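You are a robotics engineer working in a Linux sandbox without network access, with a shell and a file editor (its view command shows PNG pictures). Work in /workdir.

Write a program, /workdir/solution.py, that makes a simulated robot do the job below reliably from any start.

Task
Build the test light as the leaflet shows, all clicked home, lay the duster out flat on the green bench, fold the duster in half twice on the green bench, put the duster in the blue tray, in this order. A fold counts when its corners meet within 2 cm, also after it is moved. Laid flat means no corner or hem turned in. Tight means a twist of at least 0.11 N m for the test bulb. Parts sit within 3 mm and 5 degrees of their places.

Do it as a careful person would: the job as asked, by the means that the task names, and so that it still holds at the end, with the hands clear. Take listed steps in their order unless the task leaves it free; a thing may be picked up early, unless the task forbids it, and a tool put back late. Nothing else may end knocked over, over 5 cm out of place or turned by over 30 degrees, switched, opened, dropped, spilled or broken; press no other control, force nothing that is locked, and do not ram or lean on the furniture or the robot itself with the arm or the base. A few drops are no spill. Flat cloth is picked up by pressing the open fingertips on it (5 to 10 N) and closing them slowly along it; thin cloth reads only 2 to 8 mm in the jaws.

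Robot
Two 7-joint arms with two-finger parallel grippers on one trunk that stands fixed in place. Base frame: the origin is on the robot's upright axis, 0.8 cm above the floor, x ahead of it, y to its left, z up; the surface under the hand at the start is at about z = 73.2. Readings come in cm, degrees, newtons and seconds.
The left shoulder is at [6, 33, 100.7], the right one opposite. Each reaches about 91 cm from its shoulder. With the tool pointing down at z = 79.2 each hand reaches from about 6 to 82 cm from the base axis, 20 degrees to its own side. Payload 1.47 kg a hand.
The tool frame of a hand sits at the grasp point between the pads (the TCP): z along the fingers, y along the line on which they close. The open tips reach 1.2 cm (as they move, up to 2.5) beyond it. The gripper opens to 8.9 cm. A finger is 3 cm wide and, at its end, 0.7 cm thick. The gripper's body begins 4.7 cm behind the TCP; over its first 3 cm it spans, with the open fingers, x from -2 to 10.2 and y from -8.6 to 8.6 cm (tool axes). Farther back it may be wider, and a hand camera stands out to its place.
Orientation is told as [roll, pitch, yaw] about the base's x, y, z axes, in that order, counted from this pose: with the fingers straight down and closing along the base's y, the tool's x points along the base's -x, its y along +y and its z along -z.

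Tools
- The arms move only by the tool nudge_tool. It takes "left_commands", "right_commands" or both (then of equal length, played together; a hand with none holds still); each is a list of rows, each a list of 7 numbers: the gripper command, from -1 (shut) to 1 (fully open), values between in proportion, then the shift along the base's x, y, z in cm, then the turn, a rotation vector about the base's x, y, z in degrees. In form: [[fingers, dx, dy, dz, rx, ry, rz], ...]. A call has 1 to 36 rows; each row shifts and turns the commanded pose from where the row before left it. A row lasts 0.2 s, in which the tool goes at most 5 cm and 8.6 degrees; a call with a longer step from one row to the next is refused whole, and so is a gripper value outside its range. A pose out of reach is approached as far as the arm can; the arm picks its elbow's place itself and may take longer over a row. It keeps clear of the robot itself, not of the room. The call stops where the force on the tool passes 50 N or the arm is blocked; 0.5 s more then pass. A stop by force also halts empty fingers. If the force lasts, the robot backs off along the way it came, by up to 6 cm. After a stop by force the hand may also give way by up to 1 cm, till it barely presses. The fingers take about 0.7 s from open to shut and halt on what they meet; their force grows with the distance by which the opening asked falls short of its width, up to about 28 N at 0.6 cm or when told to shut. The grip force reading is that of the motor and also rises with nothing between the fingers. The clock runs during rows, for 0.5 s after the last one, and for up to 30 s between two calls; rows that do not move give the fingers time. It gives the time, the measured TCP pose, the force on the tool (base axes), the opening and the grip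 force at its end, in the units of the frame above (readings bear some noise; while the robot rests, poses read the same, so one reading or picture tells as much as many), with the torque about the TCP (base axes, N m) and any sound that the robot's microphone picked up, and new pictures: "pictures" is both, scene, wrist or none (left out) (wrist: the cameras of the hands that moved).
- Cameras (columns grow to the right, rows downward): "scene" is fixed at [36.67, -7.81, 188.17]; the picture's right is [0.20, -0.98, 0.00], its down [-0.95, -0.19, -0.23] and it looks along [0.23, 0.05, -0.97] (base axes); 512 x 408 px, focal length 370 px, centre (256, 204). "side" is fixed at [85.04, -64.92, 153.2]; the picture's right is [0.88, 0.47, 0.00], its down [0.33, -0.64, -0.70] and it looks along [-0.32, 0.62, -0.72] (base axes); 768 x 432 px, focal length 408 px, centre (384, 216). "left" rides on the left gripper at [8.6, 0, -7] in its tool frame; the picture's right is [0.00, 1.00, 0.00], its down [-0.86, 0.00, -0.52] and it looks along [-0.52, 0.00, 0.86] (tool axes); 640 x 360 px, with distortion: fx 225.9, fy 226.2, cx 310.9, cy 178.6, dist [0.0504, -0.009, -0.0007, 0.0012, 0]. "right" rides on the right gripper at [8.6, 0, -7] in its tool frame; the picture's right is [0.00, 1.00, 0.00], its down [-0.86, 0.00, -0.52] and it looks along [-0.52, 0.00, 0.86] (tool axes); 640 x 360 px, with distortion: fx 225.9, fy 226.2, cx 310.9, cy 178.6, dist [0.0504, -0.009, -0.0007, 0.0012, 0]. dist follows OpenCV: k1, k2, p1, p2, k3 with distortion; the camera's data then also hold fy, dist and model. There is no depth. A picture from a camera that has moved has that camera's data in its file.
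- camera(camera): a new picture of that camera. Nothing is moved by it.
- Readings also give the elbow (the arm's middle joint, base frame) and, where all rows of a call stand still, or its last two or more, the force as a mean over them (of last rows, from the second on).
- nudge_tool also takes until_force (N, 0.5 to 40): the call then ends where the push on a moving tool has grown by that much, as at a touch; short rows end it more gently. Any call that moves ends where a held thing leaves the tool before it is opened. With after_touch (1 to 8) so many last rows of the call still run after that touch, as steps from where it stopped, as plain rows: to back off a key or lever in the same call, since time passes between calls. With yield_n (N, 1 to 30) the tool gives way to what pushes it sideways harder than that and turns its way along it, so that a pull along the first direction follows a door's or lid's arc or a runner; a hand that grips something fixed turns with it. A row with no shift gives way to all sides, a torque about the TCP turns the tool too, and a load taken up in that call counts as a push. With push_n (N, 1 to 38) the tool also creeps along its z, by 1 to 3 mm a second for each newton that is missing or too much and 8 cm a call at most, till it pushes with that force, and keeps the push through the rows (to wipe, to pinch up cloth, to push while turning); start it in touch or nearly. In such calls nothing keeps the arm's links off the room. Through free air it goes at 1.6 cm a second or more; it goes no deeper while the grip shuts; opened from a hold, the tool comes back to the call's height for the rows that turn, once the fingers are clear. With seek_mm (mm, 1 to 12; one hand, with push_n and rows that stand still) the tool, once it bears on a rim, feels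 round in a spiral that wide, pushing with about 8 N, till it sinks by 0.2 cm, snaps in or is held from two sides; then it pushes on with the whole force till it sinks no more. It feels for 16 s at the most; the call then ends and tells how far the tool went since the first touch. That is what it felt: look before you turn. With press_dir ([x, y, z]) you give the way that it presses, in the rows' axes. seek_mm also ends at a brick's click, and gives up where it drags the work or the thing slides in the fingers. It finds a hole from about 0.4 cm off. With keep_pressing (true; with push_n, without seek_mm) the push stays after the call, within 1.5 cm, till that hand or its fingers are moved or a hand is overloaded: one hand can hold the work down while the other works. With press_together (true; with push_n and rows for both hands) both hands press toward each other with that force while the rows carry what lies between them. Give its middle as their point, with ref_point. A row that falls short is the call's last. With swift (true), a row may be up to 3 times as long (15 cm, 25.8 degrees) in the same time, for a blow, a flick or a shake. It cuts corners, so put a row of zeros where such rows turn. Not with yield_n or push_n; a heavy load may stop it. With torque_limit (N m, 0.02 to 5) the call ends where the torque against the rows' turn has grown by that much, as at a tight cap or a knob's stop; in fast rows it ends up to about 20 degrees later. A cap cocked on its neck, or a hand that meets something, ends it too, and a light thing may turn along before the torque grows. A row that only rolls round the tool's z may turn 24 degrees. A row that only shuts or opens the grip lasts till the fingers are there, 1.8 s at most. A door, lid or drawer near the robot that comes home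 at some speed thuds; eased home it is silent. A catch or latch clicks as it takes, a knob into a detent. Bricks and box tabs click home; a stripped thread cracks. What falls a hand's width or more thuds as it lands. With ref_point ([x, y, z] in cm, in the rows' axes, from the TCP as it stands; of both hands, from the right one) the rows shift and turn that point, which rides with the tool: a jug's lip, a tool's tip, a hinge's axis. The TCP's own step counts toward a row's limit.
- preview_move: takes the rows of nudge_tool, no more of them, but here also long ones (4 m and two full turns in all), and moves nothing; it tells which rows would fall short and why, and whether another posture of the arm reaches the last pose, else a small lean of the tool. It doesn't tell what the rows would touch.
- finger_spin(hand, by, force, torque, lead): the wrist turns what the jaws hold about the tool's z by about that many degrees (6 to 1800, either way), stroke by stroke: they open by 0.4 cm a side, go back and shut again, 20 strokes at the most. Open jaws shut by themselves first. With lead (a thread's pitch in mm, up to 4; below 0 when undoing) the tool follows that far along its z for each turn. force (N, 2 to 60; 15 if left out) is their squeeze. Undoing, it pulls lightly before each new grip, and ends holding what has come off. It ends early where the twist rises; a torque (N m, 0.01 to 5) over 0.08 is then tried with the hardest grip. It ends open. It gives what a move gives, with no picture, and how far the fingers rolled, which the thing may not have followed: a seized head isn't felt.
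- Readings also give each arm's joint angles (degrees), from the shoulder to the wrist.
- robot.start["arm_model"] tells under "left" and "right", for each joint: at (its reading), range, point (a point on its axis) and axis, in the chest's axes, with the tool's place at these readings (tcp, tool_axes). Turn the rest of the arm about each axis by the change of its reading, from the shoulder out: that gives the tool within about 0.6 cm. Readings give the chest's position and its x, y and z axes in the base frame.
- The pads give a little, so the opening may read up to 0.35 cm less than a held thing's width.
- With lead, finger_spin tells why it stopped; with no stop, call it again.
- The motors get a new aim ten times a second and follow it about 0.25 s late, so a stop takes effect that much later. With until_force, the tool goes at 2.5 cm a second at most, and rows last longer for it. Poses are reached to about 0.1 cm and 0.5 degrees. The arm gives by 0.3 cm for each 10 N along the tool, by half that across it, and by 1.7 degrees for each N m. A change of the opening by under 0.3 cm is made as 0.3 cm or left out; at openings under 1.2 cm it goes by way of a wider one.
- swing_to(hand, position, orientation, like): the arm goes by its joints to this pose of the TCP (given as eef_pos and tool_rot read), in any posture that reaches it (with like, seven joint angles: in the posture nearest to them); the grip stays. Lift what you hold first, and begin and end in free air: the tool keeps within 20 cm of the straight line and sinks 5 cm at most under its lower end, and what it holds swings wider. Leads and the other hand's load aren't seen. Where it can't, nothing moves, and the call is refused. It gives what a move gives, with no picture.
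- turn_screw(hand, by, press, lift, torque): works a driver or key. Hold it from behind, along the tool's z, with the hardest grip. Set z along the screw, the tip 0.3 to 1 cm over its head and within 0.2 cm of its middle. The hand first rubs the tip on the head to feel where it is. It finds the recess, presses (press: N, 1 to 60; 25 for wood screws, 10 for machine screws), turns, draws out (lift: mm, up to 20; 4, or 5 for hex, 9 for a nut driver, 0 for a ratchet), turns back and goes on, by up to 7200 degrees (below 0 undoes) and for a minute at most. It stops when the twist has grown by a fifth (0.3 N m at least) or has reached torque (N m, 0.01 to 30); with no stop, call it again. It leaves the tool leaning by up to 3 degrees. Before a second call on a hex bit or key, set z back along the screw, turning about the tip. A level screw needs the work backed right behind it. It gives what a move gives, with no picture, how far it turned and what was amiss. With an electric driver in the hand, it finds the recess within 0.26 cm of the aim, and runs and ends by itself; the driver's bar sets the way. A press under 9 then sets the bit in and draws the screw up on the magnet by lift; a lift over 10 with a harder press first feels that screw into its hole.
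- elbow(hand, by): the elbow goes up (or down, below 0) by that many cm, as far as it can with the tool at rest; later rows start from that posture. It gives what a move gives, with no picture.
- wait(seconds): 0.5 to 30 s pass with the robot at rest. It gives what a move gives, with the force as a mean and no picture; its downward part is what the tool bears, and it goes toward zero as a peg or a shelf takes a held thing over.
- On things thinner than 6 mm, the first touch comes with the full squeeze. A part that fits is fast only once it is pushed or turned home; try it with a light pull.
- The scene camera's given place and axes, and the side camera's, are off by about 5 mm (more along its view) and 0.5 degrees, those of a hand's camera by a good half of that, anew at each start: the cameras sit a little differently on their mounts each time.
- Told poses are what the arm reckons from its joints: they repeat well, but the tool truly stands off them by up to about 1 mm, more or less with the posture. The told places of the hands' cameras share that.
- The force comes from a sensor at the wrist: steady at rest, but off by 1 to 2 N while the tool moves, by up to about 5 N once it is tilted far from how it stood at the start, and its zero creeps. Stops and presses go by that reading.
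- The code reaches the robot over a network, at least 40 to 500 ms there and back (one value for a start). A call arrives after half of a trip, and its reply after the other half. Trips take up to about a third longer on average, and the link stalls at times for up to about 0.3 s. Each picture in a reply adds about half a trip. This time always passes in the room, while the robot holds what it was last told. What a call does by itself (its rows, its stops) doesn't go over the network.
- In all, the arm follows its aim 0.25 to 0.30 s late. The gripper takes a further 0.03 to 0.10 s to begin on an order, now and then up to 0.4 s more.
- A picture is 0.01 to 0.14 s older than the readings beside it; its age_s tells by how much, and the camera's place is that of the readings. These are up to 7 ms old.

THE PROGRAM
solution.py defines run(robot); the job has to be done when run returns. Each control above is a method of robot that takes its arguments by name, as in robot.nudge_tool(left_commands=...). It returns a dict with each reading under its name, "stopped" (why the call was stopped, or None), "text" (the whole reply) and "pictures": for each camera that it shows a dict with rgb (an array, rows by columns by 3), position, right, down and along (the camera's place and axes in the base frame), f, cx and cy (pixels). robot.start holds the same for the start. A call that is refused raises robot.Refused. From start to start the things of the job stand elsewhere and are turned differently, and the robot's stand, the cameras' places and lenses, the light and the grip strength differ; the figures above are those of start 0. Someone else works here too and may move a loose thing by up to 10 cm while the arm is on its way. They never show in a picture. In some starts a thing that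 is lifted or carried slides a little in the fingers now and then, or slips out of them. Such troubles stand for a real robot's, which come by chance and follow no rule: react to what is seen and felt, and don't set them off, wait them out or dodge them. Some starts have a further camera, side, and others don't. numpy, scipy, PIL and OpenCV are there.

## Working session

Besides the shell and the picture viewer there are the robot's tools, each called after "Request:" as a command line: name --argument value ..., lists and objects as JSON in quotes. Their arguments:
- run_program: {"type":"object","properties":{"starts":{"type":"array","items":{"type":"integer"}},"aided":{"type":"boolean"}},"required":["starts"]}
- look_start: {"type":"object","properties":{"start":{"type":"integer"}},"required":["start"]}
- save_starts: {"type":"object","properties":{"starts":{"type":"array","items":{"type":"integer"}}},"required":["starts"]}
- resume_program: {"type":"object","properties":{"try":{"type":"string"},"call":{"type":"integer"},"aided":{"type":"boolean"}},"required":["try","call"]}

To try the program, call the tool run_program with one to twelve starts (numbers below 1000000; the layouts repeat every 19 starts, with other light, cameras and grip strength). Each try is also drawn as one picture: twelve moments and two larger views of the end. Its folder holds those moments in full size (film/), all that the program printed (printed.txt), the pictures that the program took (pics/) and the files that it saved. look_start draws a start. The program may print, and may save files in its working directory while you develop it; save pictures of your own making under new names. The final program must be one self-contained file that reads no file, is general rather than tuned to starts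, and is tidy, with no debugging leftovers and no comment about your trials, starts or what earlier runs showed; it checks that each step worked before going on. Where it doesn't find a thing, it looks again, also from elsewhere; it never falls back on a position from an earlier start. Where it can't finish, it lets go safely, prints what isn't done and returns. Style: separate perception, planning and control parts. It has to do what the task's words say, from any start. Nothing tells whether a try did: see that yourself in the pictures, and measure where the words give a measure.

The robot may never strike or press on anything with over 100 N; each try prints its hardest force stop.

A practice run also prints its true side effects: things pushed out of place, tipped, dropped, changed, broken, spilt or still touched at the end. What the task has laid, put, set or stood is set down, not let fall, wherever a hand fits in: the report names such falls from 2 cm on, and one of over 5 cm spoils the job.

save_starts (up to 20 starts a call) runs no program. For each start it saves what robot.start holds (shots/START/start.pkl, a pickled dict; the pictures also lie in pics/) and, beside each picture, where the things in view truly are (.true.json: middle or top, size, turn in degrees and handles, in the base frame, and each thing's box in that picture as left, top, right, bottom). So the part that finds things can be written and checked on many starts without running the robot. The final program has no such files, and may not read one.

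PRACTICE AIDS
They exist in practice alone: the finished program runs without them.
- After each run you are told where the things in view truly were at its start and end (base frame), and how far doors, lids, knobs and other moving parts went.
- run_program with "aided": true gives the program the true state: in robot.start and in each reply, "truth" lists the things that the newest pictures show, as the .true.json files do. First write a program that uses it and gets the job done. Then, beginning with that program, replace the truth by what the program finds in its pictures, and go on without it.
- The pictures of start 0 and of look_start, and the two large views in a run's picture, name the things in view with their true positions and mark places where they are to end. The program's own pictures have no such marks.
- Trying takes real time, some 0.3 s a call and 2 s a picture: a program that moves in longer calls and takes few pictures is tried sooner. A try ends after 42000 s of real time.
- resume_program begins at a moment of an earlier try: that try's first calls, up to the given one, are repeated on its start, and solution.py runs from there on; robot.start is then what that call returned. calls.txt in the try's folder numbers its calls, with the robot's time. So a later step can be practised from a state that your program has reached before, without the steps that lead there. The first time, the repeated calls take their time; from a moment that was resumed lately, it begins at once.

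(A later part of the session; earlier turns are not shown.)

Request:
run_program --starts '[77,80,83,86,81,82,87,89,90,92,93,94]' --aided true

```text
start 77: the program ran to its end; ended at 1580 s after 1000 calls; force stops 0; side effects: none; picture: runs/160_start77/film.png
truly, at the start (base frame, cm): skirt ring middle [48.5, 15.6, 75.8], turned 155.0 degrees; bulb holder middle [55.8, -3.5, 76.9], turned 42.0 degrees; test bulb middle [80.1, 10.7, 76.8], turned -124.0 degrees; switch module middle [53.6, 4.5, 76.1], turned -50.0 degrees; fuse bridge middle [79.0, -8.7, 75.6], turned -92.0 degrees; pilot neon middle [67.8, 20.5, 75.6], turned 148.0 degrees; probe terminal middle [86.4, -6.2, 75.6], turned -98.0 degrees; duster middle [57.4, 40.2, 76.5], its own corners [[49.4, 44.3, 75.0], [53.4, 37.1, 75.0], [59.9, 35.4, 78.5], [65.5, 47.8, 75.2]], 31% lying open; green bench top [77.6, -9.8, 74.9], turned -86.0 degrees; blue tray top [57.6, 62.5, 75.3], turned -86.0 degrees; red tape middle [59.1, -31.6, 79.1], turned -86.0 degrees; grey shorts middle [70.0, -66.9, 78.3], its own corners (two of the hem, then the upper outer ends) [[65.4, -66.1, 75.1], [67.2, -79.0, 75.1], [77.6, -78.2, 75.5], [79.1, -63.2, 75.2]], the middle of its top edge [72.5, -74.3, 75.1], 18% lying open; blue tray middle [57.6, 62.5, 76.3], turned -86.0 degrees
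truly, at the end (base frame, cm): skirt ring middle [63.5, 13.0, 79.8], turned -123.0 degrees; bulb holder middle [63.5, 13.0, 79.1], turned 123.0 degrees; test bulb middle [63.5, 13.0, 82.9], turned 104.0 degrees; switch module middle [63.9, 7.3, 78.3], turned -86.0 degrees; fuse bridge middle [66.3, 2.2, 78.2], turned -86.0 degrees; pilot neon middle [62.2, 3.7, 78.2], turned 130.0 degrees; probe terminal middle [62.4, 0.7, 78.2], turned 109.0 degrees; duster middle [58.4, 63.4, 75.7], its own corners [[50.5, 67.9, 75.4], [51.6, 68.8, 75.5], [50.5, 68.6, 75.4], [51.1, 68.5, 76.3]], 26% lying open; green bench top [77.6, -9.8, 74.9], turned -86.0 degrees; blue tray top [57.6, 62.5, 75.3], turned -86.0 degrees; red tape middle [59.1, -31.6, 79.1], turned -86.0 degrees; folded beige shorts middle [61.9, -25.5, 77.3], turned -85.0 degrees; solder reel middle [65.0, -22.7, 79.3], turned -86.0 degrees; folded beige shorts middle [60.2, -27.1, 75.7], turned -87.0 degrees; blue tray middle [57.6, 62.5, 76.3], turned -86.0 degrees; dish middle [83.9, -27.4, 76.0], turned -86.0 degrees
The test bulb: it has moved; looking again.
The fuse bridge: it isn't in the fingers; looking again.

start 80: the program ran to its end; ended at 1184 s after 706 calls; force stops 0; side effects: none; picture: runs/160_start80/film.png
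truly, at the start (base frame, cm): skirt ring middle [35.9, -24.2, 74.9], turned 78.0 degrees; bulb holder middle [42.2, 2.9, 76.0], turned -35.0 degrees; test bulb middle [66.7, 3.6, 75.9], turned 118.0 degrees; switch module middle [43.8, -22.6, 75.2], turned 171.0 degrees; fuse bridge middle [38.2, -12.1, 74.7], turned -1.0 degrees; pilot neon middle [37.5, -6.5, 74.7], turned 15.0 degrees; probe terminal middle [57.4, -13.9, 74.7], turned 80.0 degrees; duster middle [56.2, 17.5, 75.8], its own corners [[49.1, 25.4, 74.2], [50.8, 15.9, 74.2], [56.4, 13.4, 77.5], [62.1, 22.8, 74.1]], 27% lying open; green bench top [63.7, -33.4, 74.0], turned -93.0 degrees; blue tray top [51.9, 40.6, 74.4], turned -93.0 degrees; solder reel middle [49.6, -44.8, 78.3], turned -93.0 degrees; folded beige shorts middle [46.3, -47.3, 76.4], turned -91.0 degrees; folded beige shorts middle [44.3, -48.7, 74.8], turned -94.0 degrees; red tape middle [42.8, -53.0, 78.2], turned -93.0 degrees; blue tray middle [51.9, 40.6, 75.4], turned -93.0 degrees
truly, at the end (base frame, cm): skirt ring middle [52.2, -9.3, 78.9], turned 168.0 degrees; bulb holder middle [52.2, -9.2, 78.2], turned 56.0 degrees; test bulb middle [52.2, -9.2, 82.0], turned 126.0 degrees; switch module middle [52.0, -14.9, 77.4], turned 88.0 degrees; fuse bridge middle [53.7, -20.3, 77.3], turned 87.0 degrees; pilot neon middle [49.8, -18.3, 77.3], turned -80.0 degrees; probe terminal middle [49.7, -21.3, 77.3], turned 150.0 degrees; duster middle [52.7, 41.4, 74.9], its own corners [[56.7, 33.6, 74.5], [59.5, 34.8, 74.5], [58.2, 34.0, 74.5], [57.8, 34.5, 74.5]], 27% lying open; green bench top [63.7, -33.4, 74.0], turned -93.0 degrees; blue tray top [51.9, 40.6, 74.4], turned -93.0 degrees; red tape middle [42.8, -53.0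, 78.2], turned -93.0 degrees; blue tray middle [51.9, 40.6, 75.4], turned -93.0 degrees; folded beige shorts middle [46.3, -47.3, 76.4], turned -91.0 degrees; solder reel middle [49.6, -44.8, 78.3], turned -93.0 degrees; folded beige shorts middle [44.3, -48.7, 74.8], turned -94.0 degrees; dish middle [67.9, -51.7, 75.1], turned -93.0 degrees
The probe terminal: stopped (right hand): the held thing left the tool; the commanded pose is now the measured one; looking again.

start 83: the program ran to its end; ended at 2153 s after 1141 calls; force stops 0; side effects: none; picture: runs/160_start83/film.png
truly, at the start (base frame, cm): skirt ring middle [47.0, 3.4, 75.1], turned 119.0 degrees; bulb holder middle [46.3, -4.8, 76.2], turned 66.0 degrees; test bulb middle [66.3, 1.5, 76.1], turned -125.0 degrees; switch module middle [52.9, -5.7, 75.3], turned 42.0 degrees; fuse bridge middle [78.1, -13.1, 74.9], turned 59.0 degrees; pilot neon middle [70.1, -20.6, 74.9], turned -152.0 degrees; probe terminal middle [70.7, -11.9, 74.9], turned -110.0 degrees; duster middle [55.4, 21.6, 76.1], its own corners [[44.8, 24.7, 74.3], [52.3, 17.6, 74.3], [59.9, 9.3, 75.4], [58.6, 29.7, 74.3]], 32% lying open; green bench top [77.3, -24.1, 74.2], turned -79.0 degrees; blue tray top [48.9, 45.3, 74.6], turned -79.0 degrees; red tape middle [61.4, -48.0, 78.3], turned -79.0 degrees; folded beige shorts middle [63.5, -41.6, 76.6], turned -78.0 degrees; folded beige shorts middle [61.9, -43.4, 74.9], turned -81.0 degrees; solder reel middle [66.2, -38.4, 78.5], turned -79.0 degrees; grey shorts middle [76.3, -81.7, 77.5], its own corners (two of the hem, then the upper outer ends) [[71.7, -81.5, 74.3], [74.9, -94.2, 74.3], [85.2, -92.1, 74.7], [84.9, -77.0, 74.4]], the middle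 of its top edge [79.7, -88.8, 74.3], 18% lying open
truly, at the end (base frame, cm): skirt ring middle [60.6, -3.2, 79.1], turned 94.0 degrees; bulb holder middle [60.6, -3.2, 78.4], turned 43.0 degrees; test bulb middle [60.6, -3.2, 82.1], turned -4.0 degrees; switch module middle [61.6, -8.8, 77.5], turned 101.0 degrees; fuse bridge middle [64.6, -13.6, 77.5], turned -79.0 degrees; pilot neon middle [60.3, -12.6, 77.4], turned 158.0 degrees; probe terminal middle [60.9, -15.5, 77.5], turned -7.0 degrees; duster middle [50.3, 17.8, 74.5], its own corners [[40.2, 1.8, 74.2], [60.2, 14.0, 74.2], [49.9, 26.1, 74.3], [35.4, 28.7, 74.6]], 84% lying open; green bench top [77.3, -24.1, 74.2], turned -79.0 degrees; blue tray top [48.9, 45.3, 74.6], turned -79.0 degrees; blue tray middle [48.9, 45.3, 75.6], turned -79.0 degrees; red tape middle [61.4, -48.0, 78.3], turned -79.0 degrees; folded beige shorts middle [63.5, -41.6, 76.6], turned -78.0 degrees; folded beige shorts middle [61.9, -43.4, 74.9], turned -81.0 degrees; solder reel middle [66.2, -38.4, 78.5], turned -79.0 degrees
The duster: stopped in row 15 (left hand): the arm was blocked (forearm on something outside); the commanded pose is now the measured one; looking again.
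Stopped because the duster won't take its shape. Not done: lay the duster flat, fold it twice and put it in the tray; check the catches.

start 86: the program ran to its end; ended at 1187 s after 677 calls; force stops 0; side effects: none; picture: runs/160_start86/film.png
truly, at the start (base frame, cm): skirt ring middle [42.9, -14.4, 75.1], turned -165.0 degrees; bulb holder middle [73.3, -5.7, 76.2], turned 55.0 degrees; test bulb middle [46.6, 0.5, 76.1], turned 160.0 degrees; switch module middle [69.5, -13.2, 75.3], turned 115.0 degrees; fuse bridge middle [62.4, 3.1, 74.9], turned 36.0 degrees; pilot neon middle [49.5, -9.0, 74.9], turned 156.0 degrees; probe terminal middle [60.5, -23.7, 74.9], turned 92.0 degrees; duster middle [54.9, 20.9, 75.9], its own corners [[49.1, 29.4, 74.2], [50.1, 19.6, 74.3], [55.7, 14.1, 76.5], [60.2, 25.5, 74.2]], 30% lying open; green bench top [65.2, -29.4, 74.2], turned -98.0 degrees; blue tray top [61.2, 45.5, 74.6], turned -98.0 degrees; solder reel middle [50.1, -39.3, 78.5], turned -98.0 degrees; folded beige shorts middle [46.5, -41.3, 76.6], turned -97.0 degrees; folded beige shorts middle [44.5, -42.5, 74.9], turned -100.0 degrees; red tape middle [42.4, -46.7, 78.3], turned -98.0 degrees; dish middle [67.5, -47.9, 75.3], turned -98.0 degrees; leaflet middle [89.4, -8.0, 87.4], turned -93.0 degrees
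truly, at the end (base frame, cm): skirt ring middle [56.3, -4.1, 79.1], turned -76.0 degrees; bulb holder middle [56.3, -4.1, 78.4], turned 145.0 degrees; test bulb middle [56.3, -4.1, 82.1], turned 105.0 degrees; switch module middle [55.5, -9.7, 77.5], turned -98.0 degrees; fuse bridge middle [56.7, -15.3, 77.5], turned -98.0 degrees; pilot neon middle [53.0, -12.9, 77.4], turned -153.0 degrees; probe terminal middle [52.6, -15.9, 77.5], turned 19.0 degrees; duster middle [62.0, 45.1, 74.9], its own corners [[54.5, 40.1, 75.0], [54.2, 40.6, 74.7], [54.2, 40.1, 74.6], [54.2, 40.8, 75.0]], 26% lying open; green bench top [65.2, -29.4, 74.2], turned -98.0 degrees; blue tray top [61.2, 45.5, 74.6], turned -98.0 degrees; red tape middle [42.4, -46.7, 78.3], turned -98.0 degrees; folded beige shorts middle [46.5, -41.3, 76.6], turned -97.0 degrees; solder reel middle [50.1, -39.3, 78.5], turned -98.0 degrees; blue tray middle [61.2, 45.5, 75.6], turned -98.0 degrees; folded beige shorts middle [44.5, -42.5, 74.9], turned -100.0 degrees; dish middle [67.5, -47.9, 75.3], turned -98.0 degrees

start 81: the program ran to its end; ended at 1188 s after 666 calls; force stops 0; side effects: none; picture: runs/160_start81/film.png
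truly, at the start (base frame, cm): skirt ring middle [34.1, -12.0, 74.6], turned -160.0 degrees; bulb holder middle [29.0, -4.1, 75.7], turned -80.0 degrees; test bulb middle [33.4, 5.0, 75.7], turned -70.0 degrees; switch module middle [57.0, -8.7, 74.9], turned -85.0 degrees; fuse bridge middle [56.2, 11.4, 74.4], turned 114.0 degrees; pilot neon middle [35.3, -5.8, 74.4], turned -128.0 degrees; probe terminal middle [56.9, -20.8, 74.4], turned -84.0 degrees; duster middle [44.5, 18.4, 75.5], its own corners [[37.2, 25.3, 75.6], [37.8, 15.9, 73.8], [40.6, 6.2, 76.6], [52.0, 22.4, 73.8]], 33% lying open; green bench top [56.7, -27.3, 73.8], turned -94.0 degrees; blue tray top [46.3, 47.0, 74.1], turned -94.0 degrees; solder reel middle [42.4, -38.4, 78.1], turned -94.0 degrees; folded beige shorts middle [39.0, -40.8, 76.2], turned -92.0 degrees; leaflet middle [73.6, -11.8, 87.0], turned -103.0 degrees; folded beige shorts middle [37.1, -42.1, 74.5], turned -95.0 degrees; red tape middle [35.4, -46.5, 77.9], turned -94.0 degrees; blue tray middle [46.3, 47.0, 75.1], turned -94.0 degrees
truly, at the end (base frame, cm): skirt ring middle [45.7, -2.9, 78.6], turned -73.0 degrees; bulb holder middle [45.7, -2.9, 77.9], turned 7.0 degrees; test bulb middle [45.7, -2.9, 81.7], turned 124.0 degrees; switch module middle [45.3, -8.5, 77.1], turned -94.0 degrees; fuse bridge middle [47.0, -14.0, 77.1], turned -93.0 degrees; pilot neon middle [43.1, -11.9, 77.0], turned -119.0 degrees; probe terminal middle [42.9, -14.9, 77.1], turned -81.0 degrees; duster middle [47.4, 46.2, 74.5], its own corners [[40.6, 40.6, 74.3], [40.4, 40.2, 74.4], [39.9, 40.3, 74.4], [40.2, 40.7, 74.2]], 26% lying open; green bench top [56.7, -27.3, 73.8], turned -94.0 degrees; blue tray top [46.3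, 47.0, 74.1], turned -94.0 degrees; red tape middle [35.4, -46.5, 77.9], turned -94.0 degrees; solder reel middle [42.4, -38.4, 78.1], turned -94.0 degrees; blue tray middle [46.3, 47.0, 75.1], turned -94.0 degrees; folded beige shorts middle [39.0, -40.8, 76.2], turned -92.0 degrees; folded beige shorts middle [37.1, -42.1, 74.5], turned -95.0 degrees; dish middle [60.5, -45.6, 74.8], turned -94.0 degrees

start 82: the program ran to its end; ended at 1337 s after 729 calls; force stops 0; side effects: none; picture: runs/160_start82/film.png
truly, at the start (base frame, cm): skirt ring middle [47.5, -4.3, 74.7], turned 3.0 degrees; bulb holder middle [40.4, -2.6, 75.8], turned -11.0 degrees; test bulb middle [72.0, 1.7, 75.7], turned 21.0 degrees; switch module middle [41.1, -23.0, 75.0], turned 96.0 degrees; fuse bridge middle [62.0, 1.8, 74.5], turned -10.0 degrees; pilot neon middle [47.3, 10.0, 74.5], turned 140.0 degrees; probe terminal middle [36.1, -18.9, 74.5], turned -36.0 degrees; duster middle [52.6, 18.7, 75.6], its own corners [[45.4, 25.4, 73.9], [49.7, 16.0, 73.9], [53.0, 5.6, 77.4], [63.3, 25.9, 73.9]], 36% lying open; green bench top [67.9, -27.5, 73.8], turned -87.0 degrees; blue tray top [49.5, 45.3, 74.2], turned -87.0 degrees; solder reel middle [55.0, -40.1, 78.1], turned -87.0 degrees; folded beige shorts middle [51.9, -42.8, 76.2], turned -86.0 degrees; folded beige shorts middle [50.1, -44.4, 74.6], turned -89.0 degrees; blue tray middle [49.5, 45.3, 75.2], turned -87.0 degrees; red tape middle [48.9, -48.9, 78.0], turned -87.0 degrees
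truly, at the end (base frame, cm): skirt ring middle [54.4, -4.5, 78.7], turned 90.0 degrees; bulb holder middle [54.4, -4.4, 78.0], turned 76.0 degrees; test bulb middle [54.4, -4.4, 81.7], turned 150.0 degrees; switch module middle [54.6, -10.1, 77.2], turned -87.0 degrees; fuse bridge middle [56.9, -15.3, 77.1], turned -87.0 degrees; pilot neon middle [52.8, -13.7, 77.1], turned -26.0 degrees; probe terminal middle [52.9, -16.6, 77.1], turned -74.0 degrees; duster middle [50.4, 44.4, 74.5], its own corners [[43.0, 39.0, 74.4], [43.5, 38.7, 74.5], [43.3, 38.5, 74.6], [43.2, 39.1, 74.3]], 26% lying open; green bench top [67.9, -27.5, 73.8], turned -87.0 degrees; blue tray top [49.5, 45.3, 74.2], turned -87.0 degrees; red tape middle [48.9, -48.9, 78.0], turned -87.0 degrees; blue tray middle [49.5, 45.3, 75.2], turned -87.0 degrees; folded beige shorts middle [51.9, -42.8, 76.2], turned -86.0 degrees; folded beige shorts middle [50.1, -44.4, 74.6], turned -89.0 degrees; solder reel middle [55.0, -40.1, 78.1], turned -87.0 degrees; grey shorts middle [59.0, -84.4, 77.2], its own corners (two of the hem, then the upper outer ends) [[54.4, -83.5, 73.9], [55.9, -96.5, 73.9], [66.3, -95.9, 74.4], [68.2, -80.9, 74.0]], the middle of its top edge [61.4, -91.8, 73.9], 18% lying open

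start 87: the program ran to its end; ended at 338 s after 217 calls; force stops 0; side effects: none; picture: runs/160_start87/film.png
truly, at the start (base frame, cm): skirt ring middle [35.9, -21.2, 74.0], turned 96.0 degrees; bulb holder middle [44.4, -2.1, 75.1], turned -153.0 degrees; test bulb middle [34.5, -3.5, 75.1], turned 70.0 degrees; switch module middle [68.8, -32.8, 74.3], turned 175.0 degrees; fuse bridge middle [61.7, -29.8, 73.8], turned 31.0 degrees; pilot neon middle [65.5, -24.1, 73.8], turned 109.0 degrees; probe terminal middle [40.8, -16.2, 73.8], turned 130.0 degrees; duster middle [57.9, 16.5, 74.6], its own corners [[50.1, 24.4, 74.0], [51.9, 14.6, 73.3], [54.8, 2.4, 75.5], [66.1, 21.0, 73.2]], 36% lying open; green bench top [59.5, -35.9, 73.2], turned -101.0 degrees; blue tray top [59.2, 39.1, 73.5], turned -101.0 degrees; solder reel middle [43.9, -45.1, 77.5], turned -101.0 degrees; folded beige shorts middle [40.2, -46.9, 75.6], turned -100.0 degrees; folded beige shorts middle [38.0, -48.0, 73.9], turned -103.0 degrees; red tape middle [35.8, -52.1, 77.3], turned -101.0 degrees; dish middle [60.8, -54.6, 74.2], turned -101.0 degrees; leaflet middle [87.2, -16.2, 86.4], turned -101.0 degrees
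truly, at the end (base frame, cm): skirt ring middle [51.9, -10.2, 78.1], turned -174.0 degrees; bulb holder middle [51.9, -10.2, 77.4], turned -60.0 degrees; test bulb middle [34.5, -3.5, 75.1], turned 70.0 degrees; switch module middle [68.8, -32.8, 74.3], turned 175.0 degrees; fuse bridge middle [61.7, -29.8, 73.8], turned 31.0 degrees; pilot neon middle [65.5, -24.1, 73.8], turned 109.0 degrees; probe terminal middle [40.8, -16.2, 73.8], turned 130.0 degrees; duster middle [57.9, 16.5, 74.6], its own corners [[50.1, 24.4, 74.0], [51.9, 14.6, 73.3], [54.8, 2.4, 75.5], [66.1, 21.0, 73.2]], 36% lying open; green bench top [59.5, -35.9, 73.2], turned -101.0 degrees; blue tray top [59.2, 39.1, 73.5], turned -101.0 degrees; red tape middle [35.8, -52.1, 77.3], turned -101.0 degrees; solder reel middle [43.9, -45.1, 77.5], turned -101.0 degrees; folded beige shorts middle [40.2, -46.9, 75.6], turned -100.0 degrees; blue tray middle [59.2, 39.1, 74.5], turned -101.0 degrees; folded beige shorts middle [38.0, -48.0, 73.9], turned -103.0 degrees; dish middle [60.8, -54.6, 74.2], turned -101.0 degrees
Stopped because the test bulb is nowhere to be seen. Not done: fit the test bulb; fit the switch; fit the fuse bridge; fit the probe terminal; fit the pilot neon; lay the duster flat, fold it twice and put it in the tray; check the catches.

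start 89: the program ran to its end; ended at 1322 s after 782 calls; force stops 0; side effects: none; picture: runs/160_start89/film.png
truly, at the start (base frame, cm): skirt ring middle [44.8, 17.8, 74.6], turned 63.0 degrees; bulb holder middle [45.7, -5.9, 75.7], turned -135.0 degrees; test bulb middle [68.5, -9.5, 75.6], turned -145.0 degrees; switch module middle [42.1, 3.1, 74.9], turned -56.0 degrees; fuse bridge middle [74.6, 16.6, 74.4], turned 82.0 degrees; pilot neon middle [62.9, 12.9, 74.4], turned -58.0 degrees; probe terminal middle [51.3, -3.5, 74.4], turned 153.0 degrees; duster middle [53.4, 31.2, 75.9], its own corners [[45.1, 31.8, 73.8], [50.7, 27.1, 73.8], [53.4, 28.1, 78.0], [58.7, 40.9, 73.8]], 26% lying open; green bench top [71.8, -16.1, 73.7], turned -85.0 degrees; blue tray top [51.1, 56.0, 74.1], turned -85.0 degrees; solder reel middle [59.3, -29.1, 78.0], turned -85.0 degrees; folded beige shorts middle [56.2, -31.9, 76.1], turned -84.0 degrees; folded beige shorts middle [54.5, -33.5, 74.5], turned -87.0 degrees; blue tray middle [51.1, 56.0, 75.1], turned -85.0 degrees; red tape middle [53.5, -38.1, 77.9], turned -85.0 degrees
truly, at the end (base frame, cm): skirt ring middle [57.4, 6.5, 78.6], turned 136.0 degrees; bulb holder middle [57.4, 6.5, 77.9], turned -63.0 degrees; test bulb middle [57.4, 6.5, 81.6], turned 54.0 degrees; switch module middle [57.9, 0.9, 77.1], turned -85.0 degrees; fuse bridge middle [60.3, -4.2, 77.0], turned -85.0 degrees; pilot neon middle [56.2, -2.8, 77.0], turned 144.0 degrees; probe terminal middle [56.4, -5.8, 77.0], turned -5.0 degrees; duster middle [52.1, 55.3, 74.4], its own corners [[45.4, 49.2, 74.5], [45.3, 49.0, 74.4], [45.4, 48.5, 74.2], [45.6, 49.7, 74.6]], 26% lying open; green bench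 top [71.8, -16.1, 73.7], turned -85.0 degrees; blue tray top [51.1, 56.0, 74.1], turned -85.0 degrees; red tape middle [53.5, -38.1, 77.9], turned -85.0 degrees; folded beige shorts middle [56.2, -31.9, 76.1], turned -84.0 degrees; solder reel middle [59.3, -29.1, 78.0], turned -85.0 degrees; folded beige shorts middle [54.5, -33.5, 74.5], turned -87.0 degrees; blue tray middle [51.1, 56.0, 75.1], turned -85.0 degrees; dish middle [78.2, -33.6, 74.8], turned -85.0 degrees
The pilot neon: it isn't in the fingers; looking again.

start 90: the program ran to its end; ended at 1406 s after 703 calls; force stops 0; side effects: none; picture: runs/160_start90/film.png
truly, at the start (base frame, cm): skirt ring middle [37.0, -24.7, 74.1], turned 80.0 degrees; bulb holder middle [64.5, -8.6, 75.2], turned -143.0 degrees; test bulb middle [70.1, -20.8, 75.1], turned 147.0 degrees; switch module middle [44.7, -21.5, 74.4], turned -136.0 degrees; fuse bridge middle [71.9, -13.7, 73.9], turned -174.0 degrees; pilot neon middle [58.8, -35.2, 73.9], turned -47.0 degrees; probe terminal middle [67.3, -30.9, 73.9], turned -88.0 degrees; duster middle [55.6, 7.5, 74.8], its own corners [[47.0, 13.5, 73.3], [50.4, 4.1, 73.3], [54.2, -4.2, 74.6], [63.9, 14.2, 73.3]], 32% lying open; green bench top [65.5, -41.6, 73.2], turned -94.0 degrees; blue tray top [55.8, 32.8, 73.6], turned -94.0 degrees; solder reel middle [51.2, -52.6, 77.6], turned -94.0 degrees; folded beige shorts middle [47.7, -55.0, 75.7], turned -93.0 degrees; folded beige shorts middle [45.8, -56.3, 74.0], turned -95.0 degrees; red tape middle [44.1, -60.6, 77.4], turned -94.0 degrees; leaflet middle [86.7, -14.3, 86.5], turned -96.0 degrees; dish middle [69.2, -59.9, 74.3], turned -94.0 degrees
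truly, at the end (base frame, cm): skirt ring middle [54.7, -17.2, 78.1], turned 168.0 degrees; bulb holder middle [54.7, -17.1, 77.4], turned -55.0 degrees; test bulb middle [54.7, -17.1, 81.2], turned 101.0 degrees; switch module middle [54.3, -22.8, 76.6], turned -94.0 degrees; fuse bridge middle [55.9, -28.2, 76.6], turned -94.0 degrees; pilot neon middle [52.1, -26.1, 76.5], turned -160.0 degrees; probe terminal middle [51.8, -29.1, 76.6], turned 108.0 degrees; duster middle [55.1, 32.1, 74.0], its own corners [[62.0, 25.4, 73.7], [62.2, 26.6, 73.8], [62.2, 26.2, 73.7], [61.6, 26.4, 74.0]], 26% lying open; green bench top [65.5, -41.6, 73.2], turned -94.0 degrees; blue tray top [55.8, 32.8, 73.6], turned -94.0 degrees; red tape middle [44.1, -60.6, 77.4], turned -94.0 degrees; blue tray middle [55.8, 32.8, 74.6], turned -94.0 degrees; folded beige shorts middle [47.7, -55.0, 75.7], turned -93.0 degrees; folded beige shorts middle [45.8, -56.3, 74.0], turned -95.0 degrees; solder reel middle [51.2, -52.6, 77.6], turned -94.0 degrees

start 92: the program ran to its end; ended at 1344 s after 774 calls; force stops 0; side effects: none; picture: runs/160_start92/film.png
truly, at the start (base frame, cm): skirt ring middle [36.4, 0.4, 74.2], turned -64.0 degrees; bulb holder middle [54.6, 24.3, 75.3], turned 142.0 degrees; test bulb middle [41.4, 13.3, 75.1], turned 180.0 degrees; switch module middle [35.3, 30.5, 74.4], turned 71.0 degrees; fuse bridge middle [44.9, 21.2, 74.0], turned 59.0 degrees; pilot neon middle [65.0, 25.9, 74.0], turned 72.0 degrees; probe terminal middle [67.9, 19.6, 74.0], turned -24.0 degrees; duster middle [48.5, 39.1, 74.8], its own corners [[38.8, 40.5, 73.3], [46.3, 34.9, 73.4], [50.8, 37.5, 76.4], [50.8, 50.3, 73.5]], 29% lying open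; green bench top [67.2, -4.9, 73.3], turned -78.0 degrees; blue tray top [36.8, 63.7, 73.7], turned -78.0 degrees; solder reel middle [56.6, -19.5, 77.6], turned -78.0 degrees; folded beige shorts middle [54.0, -22.7, 75.7], turned -76.0 degrees; folded beige shorts middle [52.5, -24.6, 74.0], turned -79.0 degrees; red tape middle [52.1, -29.2, 77.4], turned -78.0 degrees; blue tray middle [36.8, 63.7, 74.7], turned -78.0 degrees
truly, at the end (base frame, cm): skirt ring middle [49.9, 15.6, 78.2], turned 24.0 degrees; bulb holder middle [49.9, 15.6, 77.5], turned -139.0 degrees; test bulb middle [49.9, 15.6, 81.2], turned 117.0 degrees; switch module middle [51.2, 10.0, 76.6], turned -78.0 degrees; fuse bridge middle [54.3, 5.3, 76.6], turned -78.0 degrees; pilot neon middle [50.0, 6.2, 76.5], turned 92.0 degrees; probe terminal middle [50.6, 3.2, 76.6], turned 59.0 degrees; duster middle [37.9, 64.8, 73.9], its own corners [[44.3, 58.7, 75.7], [44.1, 59.1, 75.7], [45.1, 59.0, 73.7], [44.1, 59.6, 74.2]], 27% lying open; green bench top [67.2, -4.9, 73.3], turned -78.0 degrees; blue tray top [36.8, 63.7, 73.7], turned -78.0 degrees; red tape middle [52.1, -29.2, 77.4], turned -78.0 degrees; blue tray middle [36.8, 63.7, 74.7], turned -78.0 degrees; folded beige shorts middle [54.0, -22.7, 75.7], turned -76.0 degrees; folded beige shorts middle [52.5, -24.6, 74.0], turned -79.0 degrees; solder reel middle [56.6, -19.5, 77.6], turned -78.0 degrees; dish middle [76.0, -21.4, 74.4], turned -78.0 degrees
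Looking for the tray: the tray isn't seen.
The duster: its hem wasn't caught well; looking again.

start 93: the program ran to its end; ended at 1608 s after 815 calls; force stops 0; side effects: none; picture: runs/160_start93/film.png
truly, at the start (base frame, cm): skirt ring middle [47.5, -20.7, 74.9], turned -105.0 degrees; bulb holder middle [44.0, -10.1, 76.0], turned 86.0 degrees; test bulb middle [66.4, -5.6, 77.9], turned -78.0 degrees; switch module middle [49.1, -14.3, 75.1], turned -2.0 degrees; fuse bridge middle [70.8, 1.2, 74.7], turned 74.0 degrees; pilot neon middle [49.3, -0.8, 74.7], turned -160.0 degrees; probe terminal middle [47.4, -4.8, 74.7], turned -27.0 degrees; duster middle [58.9, 19.4, 75.5], its own corners [[50.6, 23.6, 74.0], [56.0, 15.1, 74.1], [63.3, 19.4, 76.8], [64.8, 29.7, 74.1]], 29% lying open; green bench top [72.4, -30.2, 74.0], turned -90.0 degrees; blue tray top [57.7, 43.3, 74.4], turned -90.0 degrees; solder reel middle [58.9, -42.2, 78.3], turned -90.0 degrees; folded beige shorts middle [55.6, -44.7, 76.4], turned -89.0 degrees; folded beige shorts middle [53.8, -46.2, 74.7], turned -92.0 degrees
truly, at the end (base frame, cm): skirt ring middle [60.0, -6.4, 78.9], turned -15.0 degrees; bulb holder middle [60.0, -6.5, 78.2], turned 173.0 degrees; test bulb middle [60.0, -6.5, 81.9], turned 18.0 degrees; switch module middle [60.0, -12.2, 77.3], turned -90.0 degrees; fuse bridge middle [62.0, -17.5, 77.3], turned 90.0 degrees; pilot neon middle [58.0, -15.7, 77.2], turned -122.0 degrees; probe terminal middle [58.0, -18.7, 77.3], turned -115.0 degrees; duster middle [46.5, 14.9, 73.4], its own corners [[36.7, 28.7, 68.6], [36.8, 1.5, 68.6], [59.5, 0.7, 74.0], [59.5, 28.3, 74.0]], 81% lying open; green bench top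 [72.4, -30.2, 74.0], turned -90.0 degrees; blue tray top [57.7, 43.3, 74.4], turned -90.0 degrees; blue tray middle [57.7, 43.3, 75.4], turned -90.0 degrees
The probe terminal: it isn't in the fingers; looking again.
The probe terminal: it has moved; looking again.
The duster: stopped in row 1 (left hand): the arm was blocked (forearm on something outside); the commanded pose is now the measured one; looking again.
The duster: there is no clear way for the hand's camera; looking again.
The duster: there is no clear way for the hand's camera; looking again.
The duster: there is no clear way for the hand's camera; looking again.
The duster: stopped in row 1 (left hand): the arm was blocked (forearm on something outside); the commanded pose is now the measured one; looking again.

start 94: the program ran to its end; ended at 1049 s after 618 calls; force stops 0; side effects: none; picture: runs/160_start94/film.png
truly, at the start (base frame, cm): skirt ring middle [30.0, -13.6, 75.9], turned -164.0 degrees; bulb holder middle [47.9, 1.7, 77.0], turned -81.0 degrees; test bulb middle [59.5, -14.1, 76.9], turned -95.0 degrees; switch module middle [42.3, 3.7, 76.1], turned 167.0 degrees; fuse bridge middle [31.5, 1.2, 75.7], turned -162.0 degrees; pilot neon middle [37.6, -9.4, 75.7], turned 110.0 degrees; probe terminal middle [53.2, -24.3, 75.7], turned 97.0 degrees; duster middle [49.6, 21.6, 76.9], its own corners [[42.5, 28.9, 75.1], [44.1, 20.1, 75.1], [49.5, 17.8, 78.2], [56.2, 27.2, 75.1]], 26% lying open; green bench top [57.2, -30.3, 75.0], turned -98.0 degrees; blue tray top [52.9, 44.6, 75.4], turned -98.0 degrees; solder reel middle [42.2, -40.3, 79.3], turned -98.0 degrees; folded beige shorts middle [38.6, -42.3, 77.4], turned -97.0 degrees; blue tray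 middle [52.9, 44.6, 76.4], turned -98.0 degrees; folded beige shorts middle [36.5, -43.5, 75.8], turned -100.0 degrees; red tape middle [34.5, -47.7, 79.2], turned -98.0 degrees
truly, at the end (base frame, cm): skirt ring middle [48.3, -5.0, 79.9], turned -74.0 degrees; bulb holder middle [48.3, -5.1, 79.2], turned 8.0 degrees; test bulb middle [48.3, -5.1, 82.9], turned 32.0 degrees; switch module middle [47.4, -10.7, 78.4], turned -98.0 degrees; fuse bridge middle [48.7, -16.2, 78.3], turned 82.0 degrees; pilot neon middle [45.0, -13.9, 78.3], turned -118.0 degrees; probe terminal middle [44.5, -16.9, 78.3], turned -89.0 degrees; duster middle [53.6, 43.6, 75.7], its own corners [[45.3, 39.4, 75.6], [45.7, 39.0, 75.6], [45.4, 39.4, 75.7], [45.7, 39.4, 75.5]], 26% lying open; green bench top [57.2, -30.3, 75.0], turned -98.0 degrees; blue tray top [52.9, 44.6, 75.4], turned -98.0 degrees; red tape middle [34.5, -47.7, 79.2], turned -98.0 degrees; solder reel middle [42.2, -40.3, 79.3], turned -98.0 degrees; folded beige shorts middle [38.6, -42.3, 77.4], turned -97.0 degrees; folded beige shorts middle [36.5, -43.5, 75.8], turned -100.0 degrees; blue tray middle [52.9, 44.6, 76.4], turned -98.0 degrees; dish middle [59.6, -48.8, 76.1], turned -98.0 degrees
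```

```bash
cd /workdir; ./dg.sh 160 300; python dev/res2.py 160
```

```text
77(1) 7p t1318 5f0: [0.15 0.15] f1=1.35 f1=1.32 [0.25] f2=1.85 f2=2.11 [0.31] f2=1.42 

80(4) 7p t887 7f0: [0.17 0.17] f1=1.58 f1=1.54 [0.2] f2=3.02 {# 681 nudge_tool STOPPED stopped in row 3 (left hand): the held thing } f2=2.97 [0.32] f2=3.05 

81(5) 7p t924 4f0: [0.14 0.14] f1=0.93 f1=0.87 [0.22] f2=1.03 f2=1.12 [0.32] f2=0.77 

82(6) 7p t1004 7f0: [0.16 0.16] f1=0.64 f1=0.61 [0.24] f2=0.73 f2=0.78 [0.32] f2=0.68 

83(7) 7p t1133 45f0: [0.15 0.15] {# 682 nudge_tool STOPPED stopped in row 15 (left hand): the arm was bl} {#682 stopped in row 15 (left hand): the arm was bloc} {#1139 Stopped because the duster won't take its shape. Not done:} 

86(10) 7p t936 3f0: [0.16 0.16] f1=0.62 [0.2] f2=1.00 f2=1.58 [0.31] f2=0.81 

87(11) 2p t195 0f0: 
89(13) 7p t1023 6f0: [0.16 0.16] f1=0.81 f1=0.65 [0.2] f2=0.98 f2=1.28 [0.32] f2=1.28 

90(14) 7p t1105 5f0: [0.18 0.15] f1=1.53 f1=1.54 [0.18] f2=1.92 f2=1.20 [0.33] f2=1.22 

92(16) 7p t963 7f0: [0.21 0.17] f1=2.03 [0.21] f2=2.78 f2=2.86 [1.05] {#737 its hem wasn't caught well} f2=2.99 f2=3.16 [0.32] f2=2.24 

93(17) 7p t1299 11f0: {# 773 nudge_tool STOPPED stopped in row 1 (left hand): the arm was blo} {#773 stopped in row 1 (left hand): the arm was block} {# 774 nudge_tool STOPPED stopped in row 3 (left hand): the arm was blo} {#777 there is no clear way for the hand's camera; lo} {# 778 nudge_tool STOPPED stopped in row 3 (

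94(18) 7p t772 5f0: [0.16 0.16] f1=0.52 [0.21] f2=1.08 f2=1.10 [0.31] f2=0.57 

160 77 l+-10:0/20:10>30  1.85 over [ 0.5  0.1] low [ 0.2] side [-0.6  0.1] z [-0.0  1.6] oh1.4/1.0 scoop 2.6 hem-0.8 err+0.5
160 80 l-0:0/25:10>30    3.02 over [ 2.1  1.0] low [ 0.5] side [ 0.9 -0.1] z [ 0.4  0.4] oh2.2/1.4 scoop 3.1 2.4 hem+0.7 err+0.9
160 81 r+0:0/25:10>24    1.03 over [ 0.5  0.6] low [ 0.0] side [ 0.1 -0.5] z [ 0.2  0.2] oh1.5/1.0 scoop 2.6 2.6 hem+0.2 err+0.2
160 82 l-0:0/25:10>30    0.73 over [ 0.3  0.6] low [ 0.0] side [ 0.3  0.0] z [ 0.2  0.3] oh1.7/1.1 scoop 2.7 2.3 hem+0.5 err+0.4
160 86 l-0:0/25:10>30    1.00 over [ 0.2 -0.4] low [ 0.3] side [ 0.3 -0.2] z [ 0.4  0.6] oh1.7/1.2 scoop 2.9 2.2 hem-0.3 err+0.5
160 89 l-0:0/25:10>30    0.98 over [-0.3 -0.7] low [ 0.2] side [ 0.1  0.1] z [ 0.4  0.4] oh1.6/1.2 scoop 2.4 2.0 hem+0.0 err+0.2
160 90 l-0:0/25:10>24    1.92 over [ 0.7 -0.5] low [ 0.2] side [ 0.4  0.6] z [ 0.8  1.8] oh1.5/1.4 scoop 3.9 2.4 hem+0.0 err-0.2
160 92 l-10:0/20:-12>30  2.78 over [ 0.2 -0.8] low [ 0.2] side [-0.2  0.4] z [ 2.2  2.3] oh1.5/1.2 scoop 3.3 2.6 hem+0.3 err+0.7
160 94 l-0:0/25:10>30    1.08 over [ 0.5  0.1] low [ 0.0] side [ 0.7  0.2] z [ 0.1  0.2] oh1.6/1.2 scoop 3.0 2.9 hem+0.2 err-0.1
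```

```bash
cd /workdir && grep -E "survey|inspect" runs/160_start87/log.txt | cut -c1-200; cat > /tmp/c87.py <<'E'
import sys; sys.path.insert(0,'dev')
from lib import *
fs=sorted(glob.glob('runs/160_start87/v/*.pkl'))
d=pickle.load(open('runs/160_start87/ring.state','rb'))
k=int([l for l in open('runs/160_start87/log.txt') if 'survey' in l][1].split()[3][1:])-4
S=Scene.__new__(Scene); S.low,S.high,S.clutter=d['low'],d['high'],d['clutter']; S.fitted=[KIT[i] for i in d['fitted']]; S.poses={KIT[i]:P for i,P in d['poses'].items() if i in d['fitted']}; S.tray=None
vs=[loadv(f) for f in fs[k:k+4]]; F=S.finder(BULB,vs); print(S.low,[(BULB.middle(P),round(F.quality(P),2)) for P in F.search(np.maximum((-30,-26),S.low+1),(24,32))])
t=apply(inverse(vs[0].d['frame']),vs[0].d['truth']['test bulb']['centre']); P,_=F.fit(t); print(t,BULB.middle(P),F.quality(P))
ims=[]
for v in vs[:2]:
    im=v.rgb[...,::-1].copy(); m=(v.colours['pale']>.5).astype(np.uint8)
    cv2.drawContours(im,cv2.findContours(m,cv2.RETR_LIST,cv2.CHAIN_APPROX_NONE)[0],-1,(0,0,255),1); ims.append(im)
cv2.imwrite('m.png',np.hstack(ims))
E
python /tmp/c87.py
```

```text
 105 survey #62 v20 False [('lder', -9, 12), ('ring', -14, -9), ('bulb', 20, -13), ('itch', 21, -14), ('idge', 14, -12), ('inal', -10, -3), ('neon', 16, -6)]
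 118 inspect #68 v22 holder True [-8.91 11.74  2.  ] t0 y-90 true [-8.98 11.74  1.93] t0
 170 inspect #101 v26 t ring True [-13.42  -8.67   0.9 ] t0 y-90 true [-13.51  -8.67   0.83] t0
 201 inspect #123 v30 t ring True [-0.06  5.18  4.95] t4 y5 true [-0.02  5.3   4.93] t0
 205 inspect #126 v31 t bulb False [ 19.96 -13.48   3.89] t0 y-90 true [-18.4    8.4    1.93] t80
 223 survey #138 v35 False [('itch', 21, -14), ('idge', 14, -12), ('inal', -10, -3), ('neon', 16, -6)]
 277 survey #177 v47 True [('itch', 21, -14), ('idge', 13, -12), ('inal', -10, -3), ('neon', 16, -6)]
 333 survey #216 v59 True [('itch', 21, -14), ('idge', 13, -12), ('inal', -10, -3), ('neon', 16, -6)]
[-23. -60.] [(array([ 20.83, -14.11,   1.93]), np.float64(0.44))]
[-18.4    8.4    1.93] [-20.3    8.02   1.93] -0.12666175073984498
```

View /workdir/m.png

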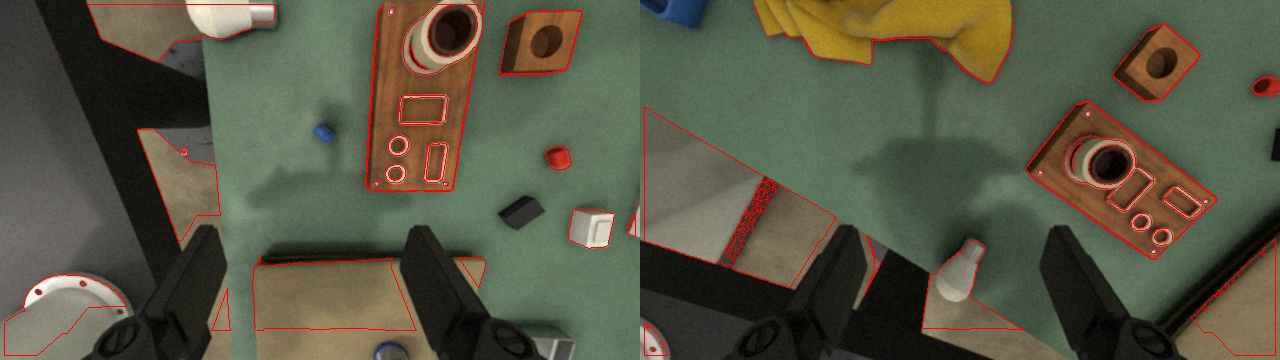

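```bash
cd /workdir && sed -n '/^class View/,$p' src/20_view.py | grep -v "^$" | sed '/def colours/,/return {name/d'; sed -n '/ folder /,$p' runs/160_start93/log.txt | cut -c1-200 | head -30
```

```text
class View:
    """One picture with the camera that took it, placed in the work frame."""
    def __init__(self, picture, pose, tool=None, opening=None):
        self.rgb = np.ascontiguousarray(picture["rgb"])
        self.focal = np.array([picture["f"], picture.get("fy", picture["f"])])
        self.centre = np.array([picture["cx"], picture["cy"]])
        self.distortion = np.array(picture.get("dist", np.zeros(5)), float)
        self.pose, self.tool, self.opening = pose, tool, opening
    @staticmethod
    def told_pose(picture):
        axes = np.column_stack([picture["right"], picture["down"], picture["along"]])
        return pose_of(picture["position"], turn(turn_vector(axes)))
    @property
    def eye(self):
        return self.pose[:3, 3]
    def project(self, points):
        local = (np.asarray(points, float) - self.eye) @ self.pose[:3, :3]
        x, y = np.moveaxis(local[..., :2] / np.maximum(local[..., 2:], 0.2), -1, 0)
        k1, k2, p1, p2, k3 = self.distortion
        r = np.minimum(x * x + y * y, 4)
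        gain = 1 + r * (k1 + r * (k2 + r * k3)) + 2 * np.clip(p1 * y + p2 * x, -0.1, 0.1)
        return np.stack([x * gain + p2 * r, y * gain + p1 * r], -1) * self.focal + self.centre
    def rays(self, pixels):
        flat = ((np.asarray(pixels, float) - self.centre) / self.focal).reshape(-1, 1, 2)
        ideal = cv2.undistortPoints(flat, np.eye(3), self.distortion).reshape(np.shape(pixels))
        return unit(at_height(ideal, 1)) @ self.pose[:3, :3].T
    def on_level(self, pixels, z):
        """Where the pixels' rays meet the level plane at height z."""
        rays = self.rays(pixels)
        return self.eye + rays * (z - self.eye[2]) / np.minimum(rays[..., 2:], -1e-3)
    @cached_property
    def unhidden(self):
        """1 where the picture shows the room, 0 where the hand's own fingers are in the way."""
        mask = np.ones(self.rgb.shape[:2], np.uint8)
        if self.tool is not None:
            for corners, side in itertools.product(gripper_boxes(self.opening)[:5], (1, -1)):
                pixels = self.project(apply(self.tool, box(*corners) * [1, side, 1]))
                cv2.fillConvexPoly(mask, cv2.convexHull(np.clip(pixels, -4000, 4000).astype(np.int32)), 0)
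        return cv2.erode(mask, np.ones((9, 9), np.uint8), borderValue=0).astype(np.float32)
    @cached_property
    def sample(self, image, points, outside=0.0):
        """Values of an image of this view at the given points."""
        pixels = self.project(points).astype(np.float32)
        table = pixels.reshape(-1, pixels.shape[-2], 2)
        values = cv2.remap(image, table, None, cv2.INTER_LINEAR, borderValue=(outside,) * 4)
        return values.reshape(pixels.shape[:-1] + image.shape[2:])
    def window(self, points, margin):
        """Left, top, width and height of the part of the picture round the points."""
        pixels = np.clip(self.project(points), -margin, np.array(self.rgb.shape[1::-1]) + margin)
        return tuple(int(v) for v in (*(pixels.min(0) - margin), *(np.ptp(pixels, axis=0) + 2 * margin)))
    def silhouette(self, pieces, window):
        """How much of each pixel of the window the convex pieces cover."""
        canvas = np.zeros((4 * window[3], 4 * window[2]), np.uint8)
        pixels = np.clip((self.project(np.concatenate(pieces)) - window[:2]) * 4 + 1.5, -1e4, 1e4)
        for corners in np.split(np.round(16 * pixels).astype(np.int32), np.cumsum([len(p) for p in pieces])[:-1]):
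            cv2.fillConvexPoly(canvas, cv2.convexHull(corners), 255, shift=4)
        return cv2.resize(canvas, window[2:], interpolation=cv2.INTER_AREA) / np.float32(255)
    def outside(self, pieces, margin=2):
        """1 in all pixels that are clear of the convex pieces by the margin."""
        if not len(pieces):
            return np.ones_like(self.unhidden)
        covered = self.silhouette(pieces, (0, 0, *self.unhidden.shape[::-1]))
        return cv2.erode(1 - covered, np.ones((2 * margin + 1,) * 2))
def surroundings(light):
    """The usual brightness round each pixel."""
    small = cv2.resize(np.clip(50 * (light + 3), 0, 255).astype(np.uint8), None, fx=0.25, fy=0.25, interpolation=cv2.INTER_AREA)
    return cv2.resize(cv2.medianBlur(small, 31), light.shape[::-1]) / 50 - 3
def fill_marks(mask, marks):
    """The mask with those of its holes filled that hold a mark."""
    holes, _ = ndimage.label(ndimage.binary_fill_holes(ndimage.binary_closing(mask, iterations=2)) & ~mask)
    return mask | (holes > 0) & np.isin(holes, holes[marks])
def cut_out(image, window):
    return cv2.warpAffine(image, np.float32([[1, 0, -window[0]], [0, 1, -window[1]]]), window[2:])
1248 folder #693 [-5.   26.72] [-2.38 54.44] [-26. -60.] [50. 70.]
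1252 look 93 #696 f0 0.29 v125 0 a0.28 [ 0.3 32.6] 
1270 look 93 #705 f0 0.43 v126 0 a0.41 [ 4.4 33.3] 
1297 look 93 #714 f0 0.45 v127 0 a0.44 [-11.6  19.9] 
1349 look 93 #723 f0 0.55 v128 0 a0.54 [-1.1 17.5] 
1373 look 93 #732 f0 0.67 v129 0 a0.66 [-8.3 25.3] 
1390 look 93 #741 f0 0.93 v130 0 a0.93 [-1.5 30. ] 
1412 look 93 #750 f0 0.97 v131 0 a0.98 [-7.1 25. ] 
1446 look 93 #762 f0 0.97 v133 1 a0.98 [-1.3 22.2] 
1473   at edge #770 [-24.5  40.4  -4.1] [-25.   13.3  -3.8] 4.4 4.6
1479   plan l+0:0/25:10>18 r+0:0/25:10>30 w0 c18
1480    # 773 nudge_tool STOPPED stopped in row 1 (left hand): the arm was blocked (forearm on something outside); the commanded pose is now the measured one
1480 PRINT #773 The duster: stopped in row 1 (left hand): the arm was blocked (forearm on something outside); the commanded pose is now the measured one; looking again.
1482    # 774 nudge_tool STOPPED stopped in row 3 (left hand): the arm was blocked (forearm on something outside); the commanded pose is now the measured one
1487 PRINT #777 The duster: there is no clear way for the hand's camera; looking again.
1489    # 778 nudge_tool STOPPED stopped in row 3 (left hand): the arm was blocked (forearm on something outside); the commanded pose is now the measured one
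1491 PRINT #778 The duster: there is no clear way for the hand's camera; looking again.
1494    # 779 nudge_tool STOPPED stopped in row 3 (left hand): the arm was blocked (forearm on something outside); the commanded pose is now the measured one
1495 PRINT #779 The duster: there is no clear way for the hand's camera; looking again.
1498    # 780 nudge_tool STOPPED stopped in row 3 (left hand): the arm was blocked (forearm on something outside); the commanded pose is now the measured one
1505 look 93 #786 f0 0.83 v136 0 a0.80 [-11.4  26.5] 
1541 look 93 #795 f0 0.77 v137 0 a0.73 [-12.2  27.6] 
1561 look 93 #804 f0 0.99 v138 1 a0.99 [-2.3 30. ] 
1588   at edge #812 [-25.4  40.3  -3.9] [-24.   13.3  -5. ] 4.7 0.5
1593   plan l+0:0/25:10>18 r+0:0/25:10>30 w0 c18
1595    # 815 nudge_tool STOPPED stopped in row 1 (left hand): the arm was blocked (forearm on something outside); the commanded pose is now the measured one
1595 PRINT #815 The duster: stopped in row 1 (left hand): the arm was blocked (forearm on something outside); the commanded pose is now the measured one; looking again.
1595 EXC Done() [('run', 2463), ('run', 2303), ('do_job', 2294), ('finish', 2134), ('lg', 2484)]
```

```bash
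cd /workdir && grep -h " folder " runs/1[3-6]*/log.txt | sed 's/.*\] \[\(.*\)\] \[\(.*\)\]$/\1 \2/' | awk '{print $1"/"$4}' | sort | uniq -c | awk '{printf "%s×%s ", $2,$1}'; echo; ls shots | tr '\n' ' '; ls runs/160_start93/pics | head -8; cat > /tmp/c93.py <<'E'
import sys; sys.path.insert(0,'dev')
from lib import *
fs=sorted(glob.glob('runs/160_start93/v/*.pkl'))
ims=[]
f=sorted(glob.glob('runs/160_start93/pics/*scene.png'))[-1]; p=json.load(open(f[:-3]+'json')); p['rgb']=cv2.imread(f)[...,::-1]
vs=[loadv(fs[k]) for k in (0,1,120,122,123)]; vs.insert(2,View(p,inverse(vs[2].d['frame'])@View.told_pose(p)))
for v in vs:
    im=v.rgb[...,::-1].copy(); m=(v.colours['green']>.5).astype(np.uint8)
    cv2.drawContours(im,cv2.findContours(m,cv2.RETR_LIST,cv2.CHAIN_APPROX_NONE)[0],-1,(0,0,255),1); ims.append(cv2.resize(im,(480,270),interpolation=cv2.INTER_AREA))
cv2.imwrite('m.png',np.vstack([np.hstack(ims[:3]),np.hstack(ims[3:])]))
d=pickle.load(open('runs/160_start93/ring.state','rb')); print(d['low'],d['high'],[v.eye for v in vs[2:]])
E
python /tmp/c93.py
```

```text
-22.2/69.×1 -22.3/67.×1 -22.3/67.5×2 -22.3/68.5×1 -22.3/69.×1 -22.4/67.5×4 -22.4/68.×2 -22.4/68.5×2 -22.4/69.×5 -22.4/69.5×4 -22.4/70.5×2 -22.4/71.×1 -22.5/68.×3 -22.5/68.5×2 -22.5/69.×4 -22.5/69.5×2 -22.5/70.×3 -22.6/67.5×1 -22.6/70.×1 -22.8/69.5×1 -26./70.×1 
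0 1 10 11 115 12 13 134 14 15 153 16 17 18 19 1900 1903 1917 2 20 22 3 36 38 4 5 58 6 7 77 78 79 8 80 81 82 83 84 85 86 87 88 89 9 90 92 96 000_left.json
000_left.png
000_right.json
000_right.png
000_scene.json
000_scene.png
000_side.json
000_side.png
[-26. -60.] [50. 70.] [array([-29.72,  25.68, 115.03]), array([ 1.09,  7.82, 34.44]), array([-10.06,  30.08,  34.46]), array([-1.9 , 54.86, 34.46])]
```

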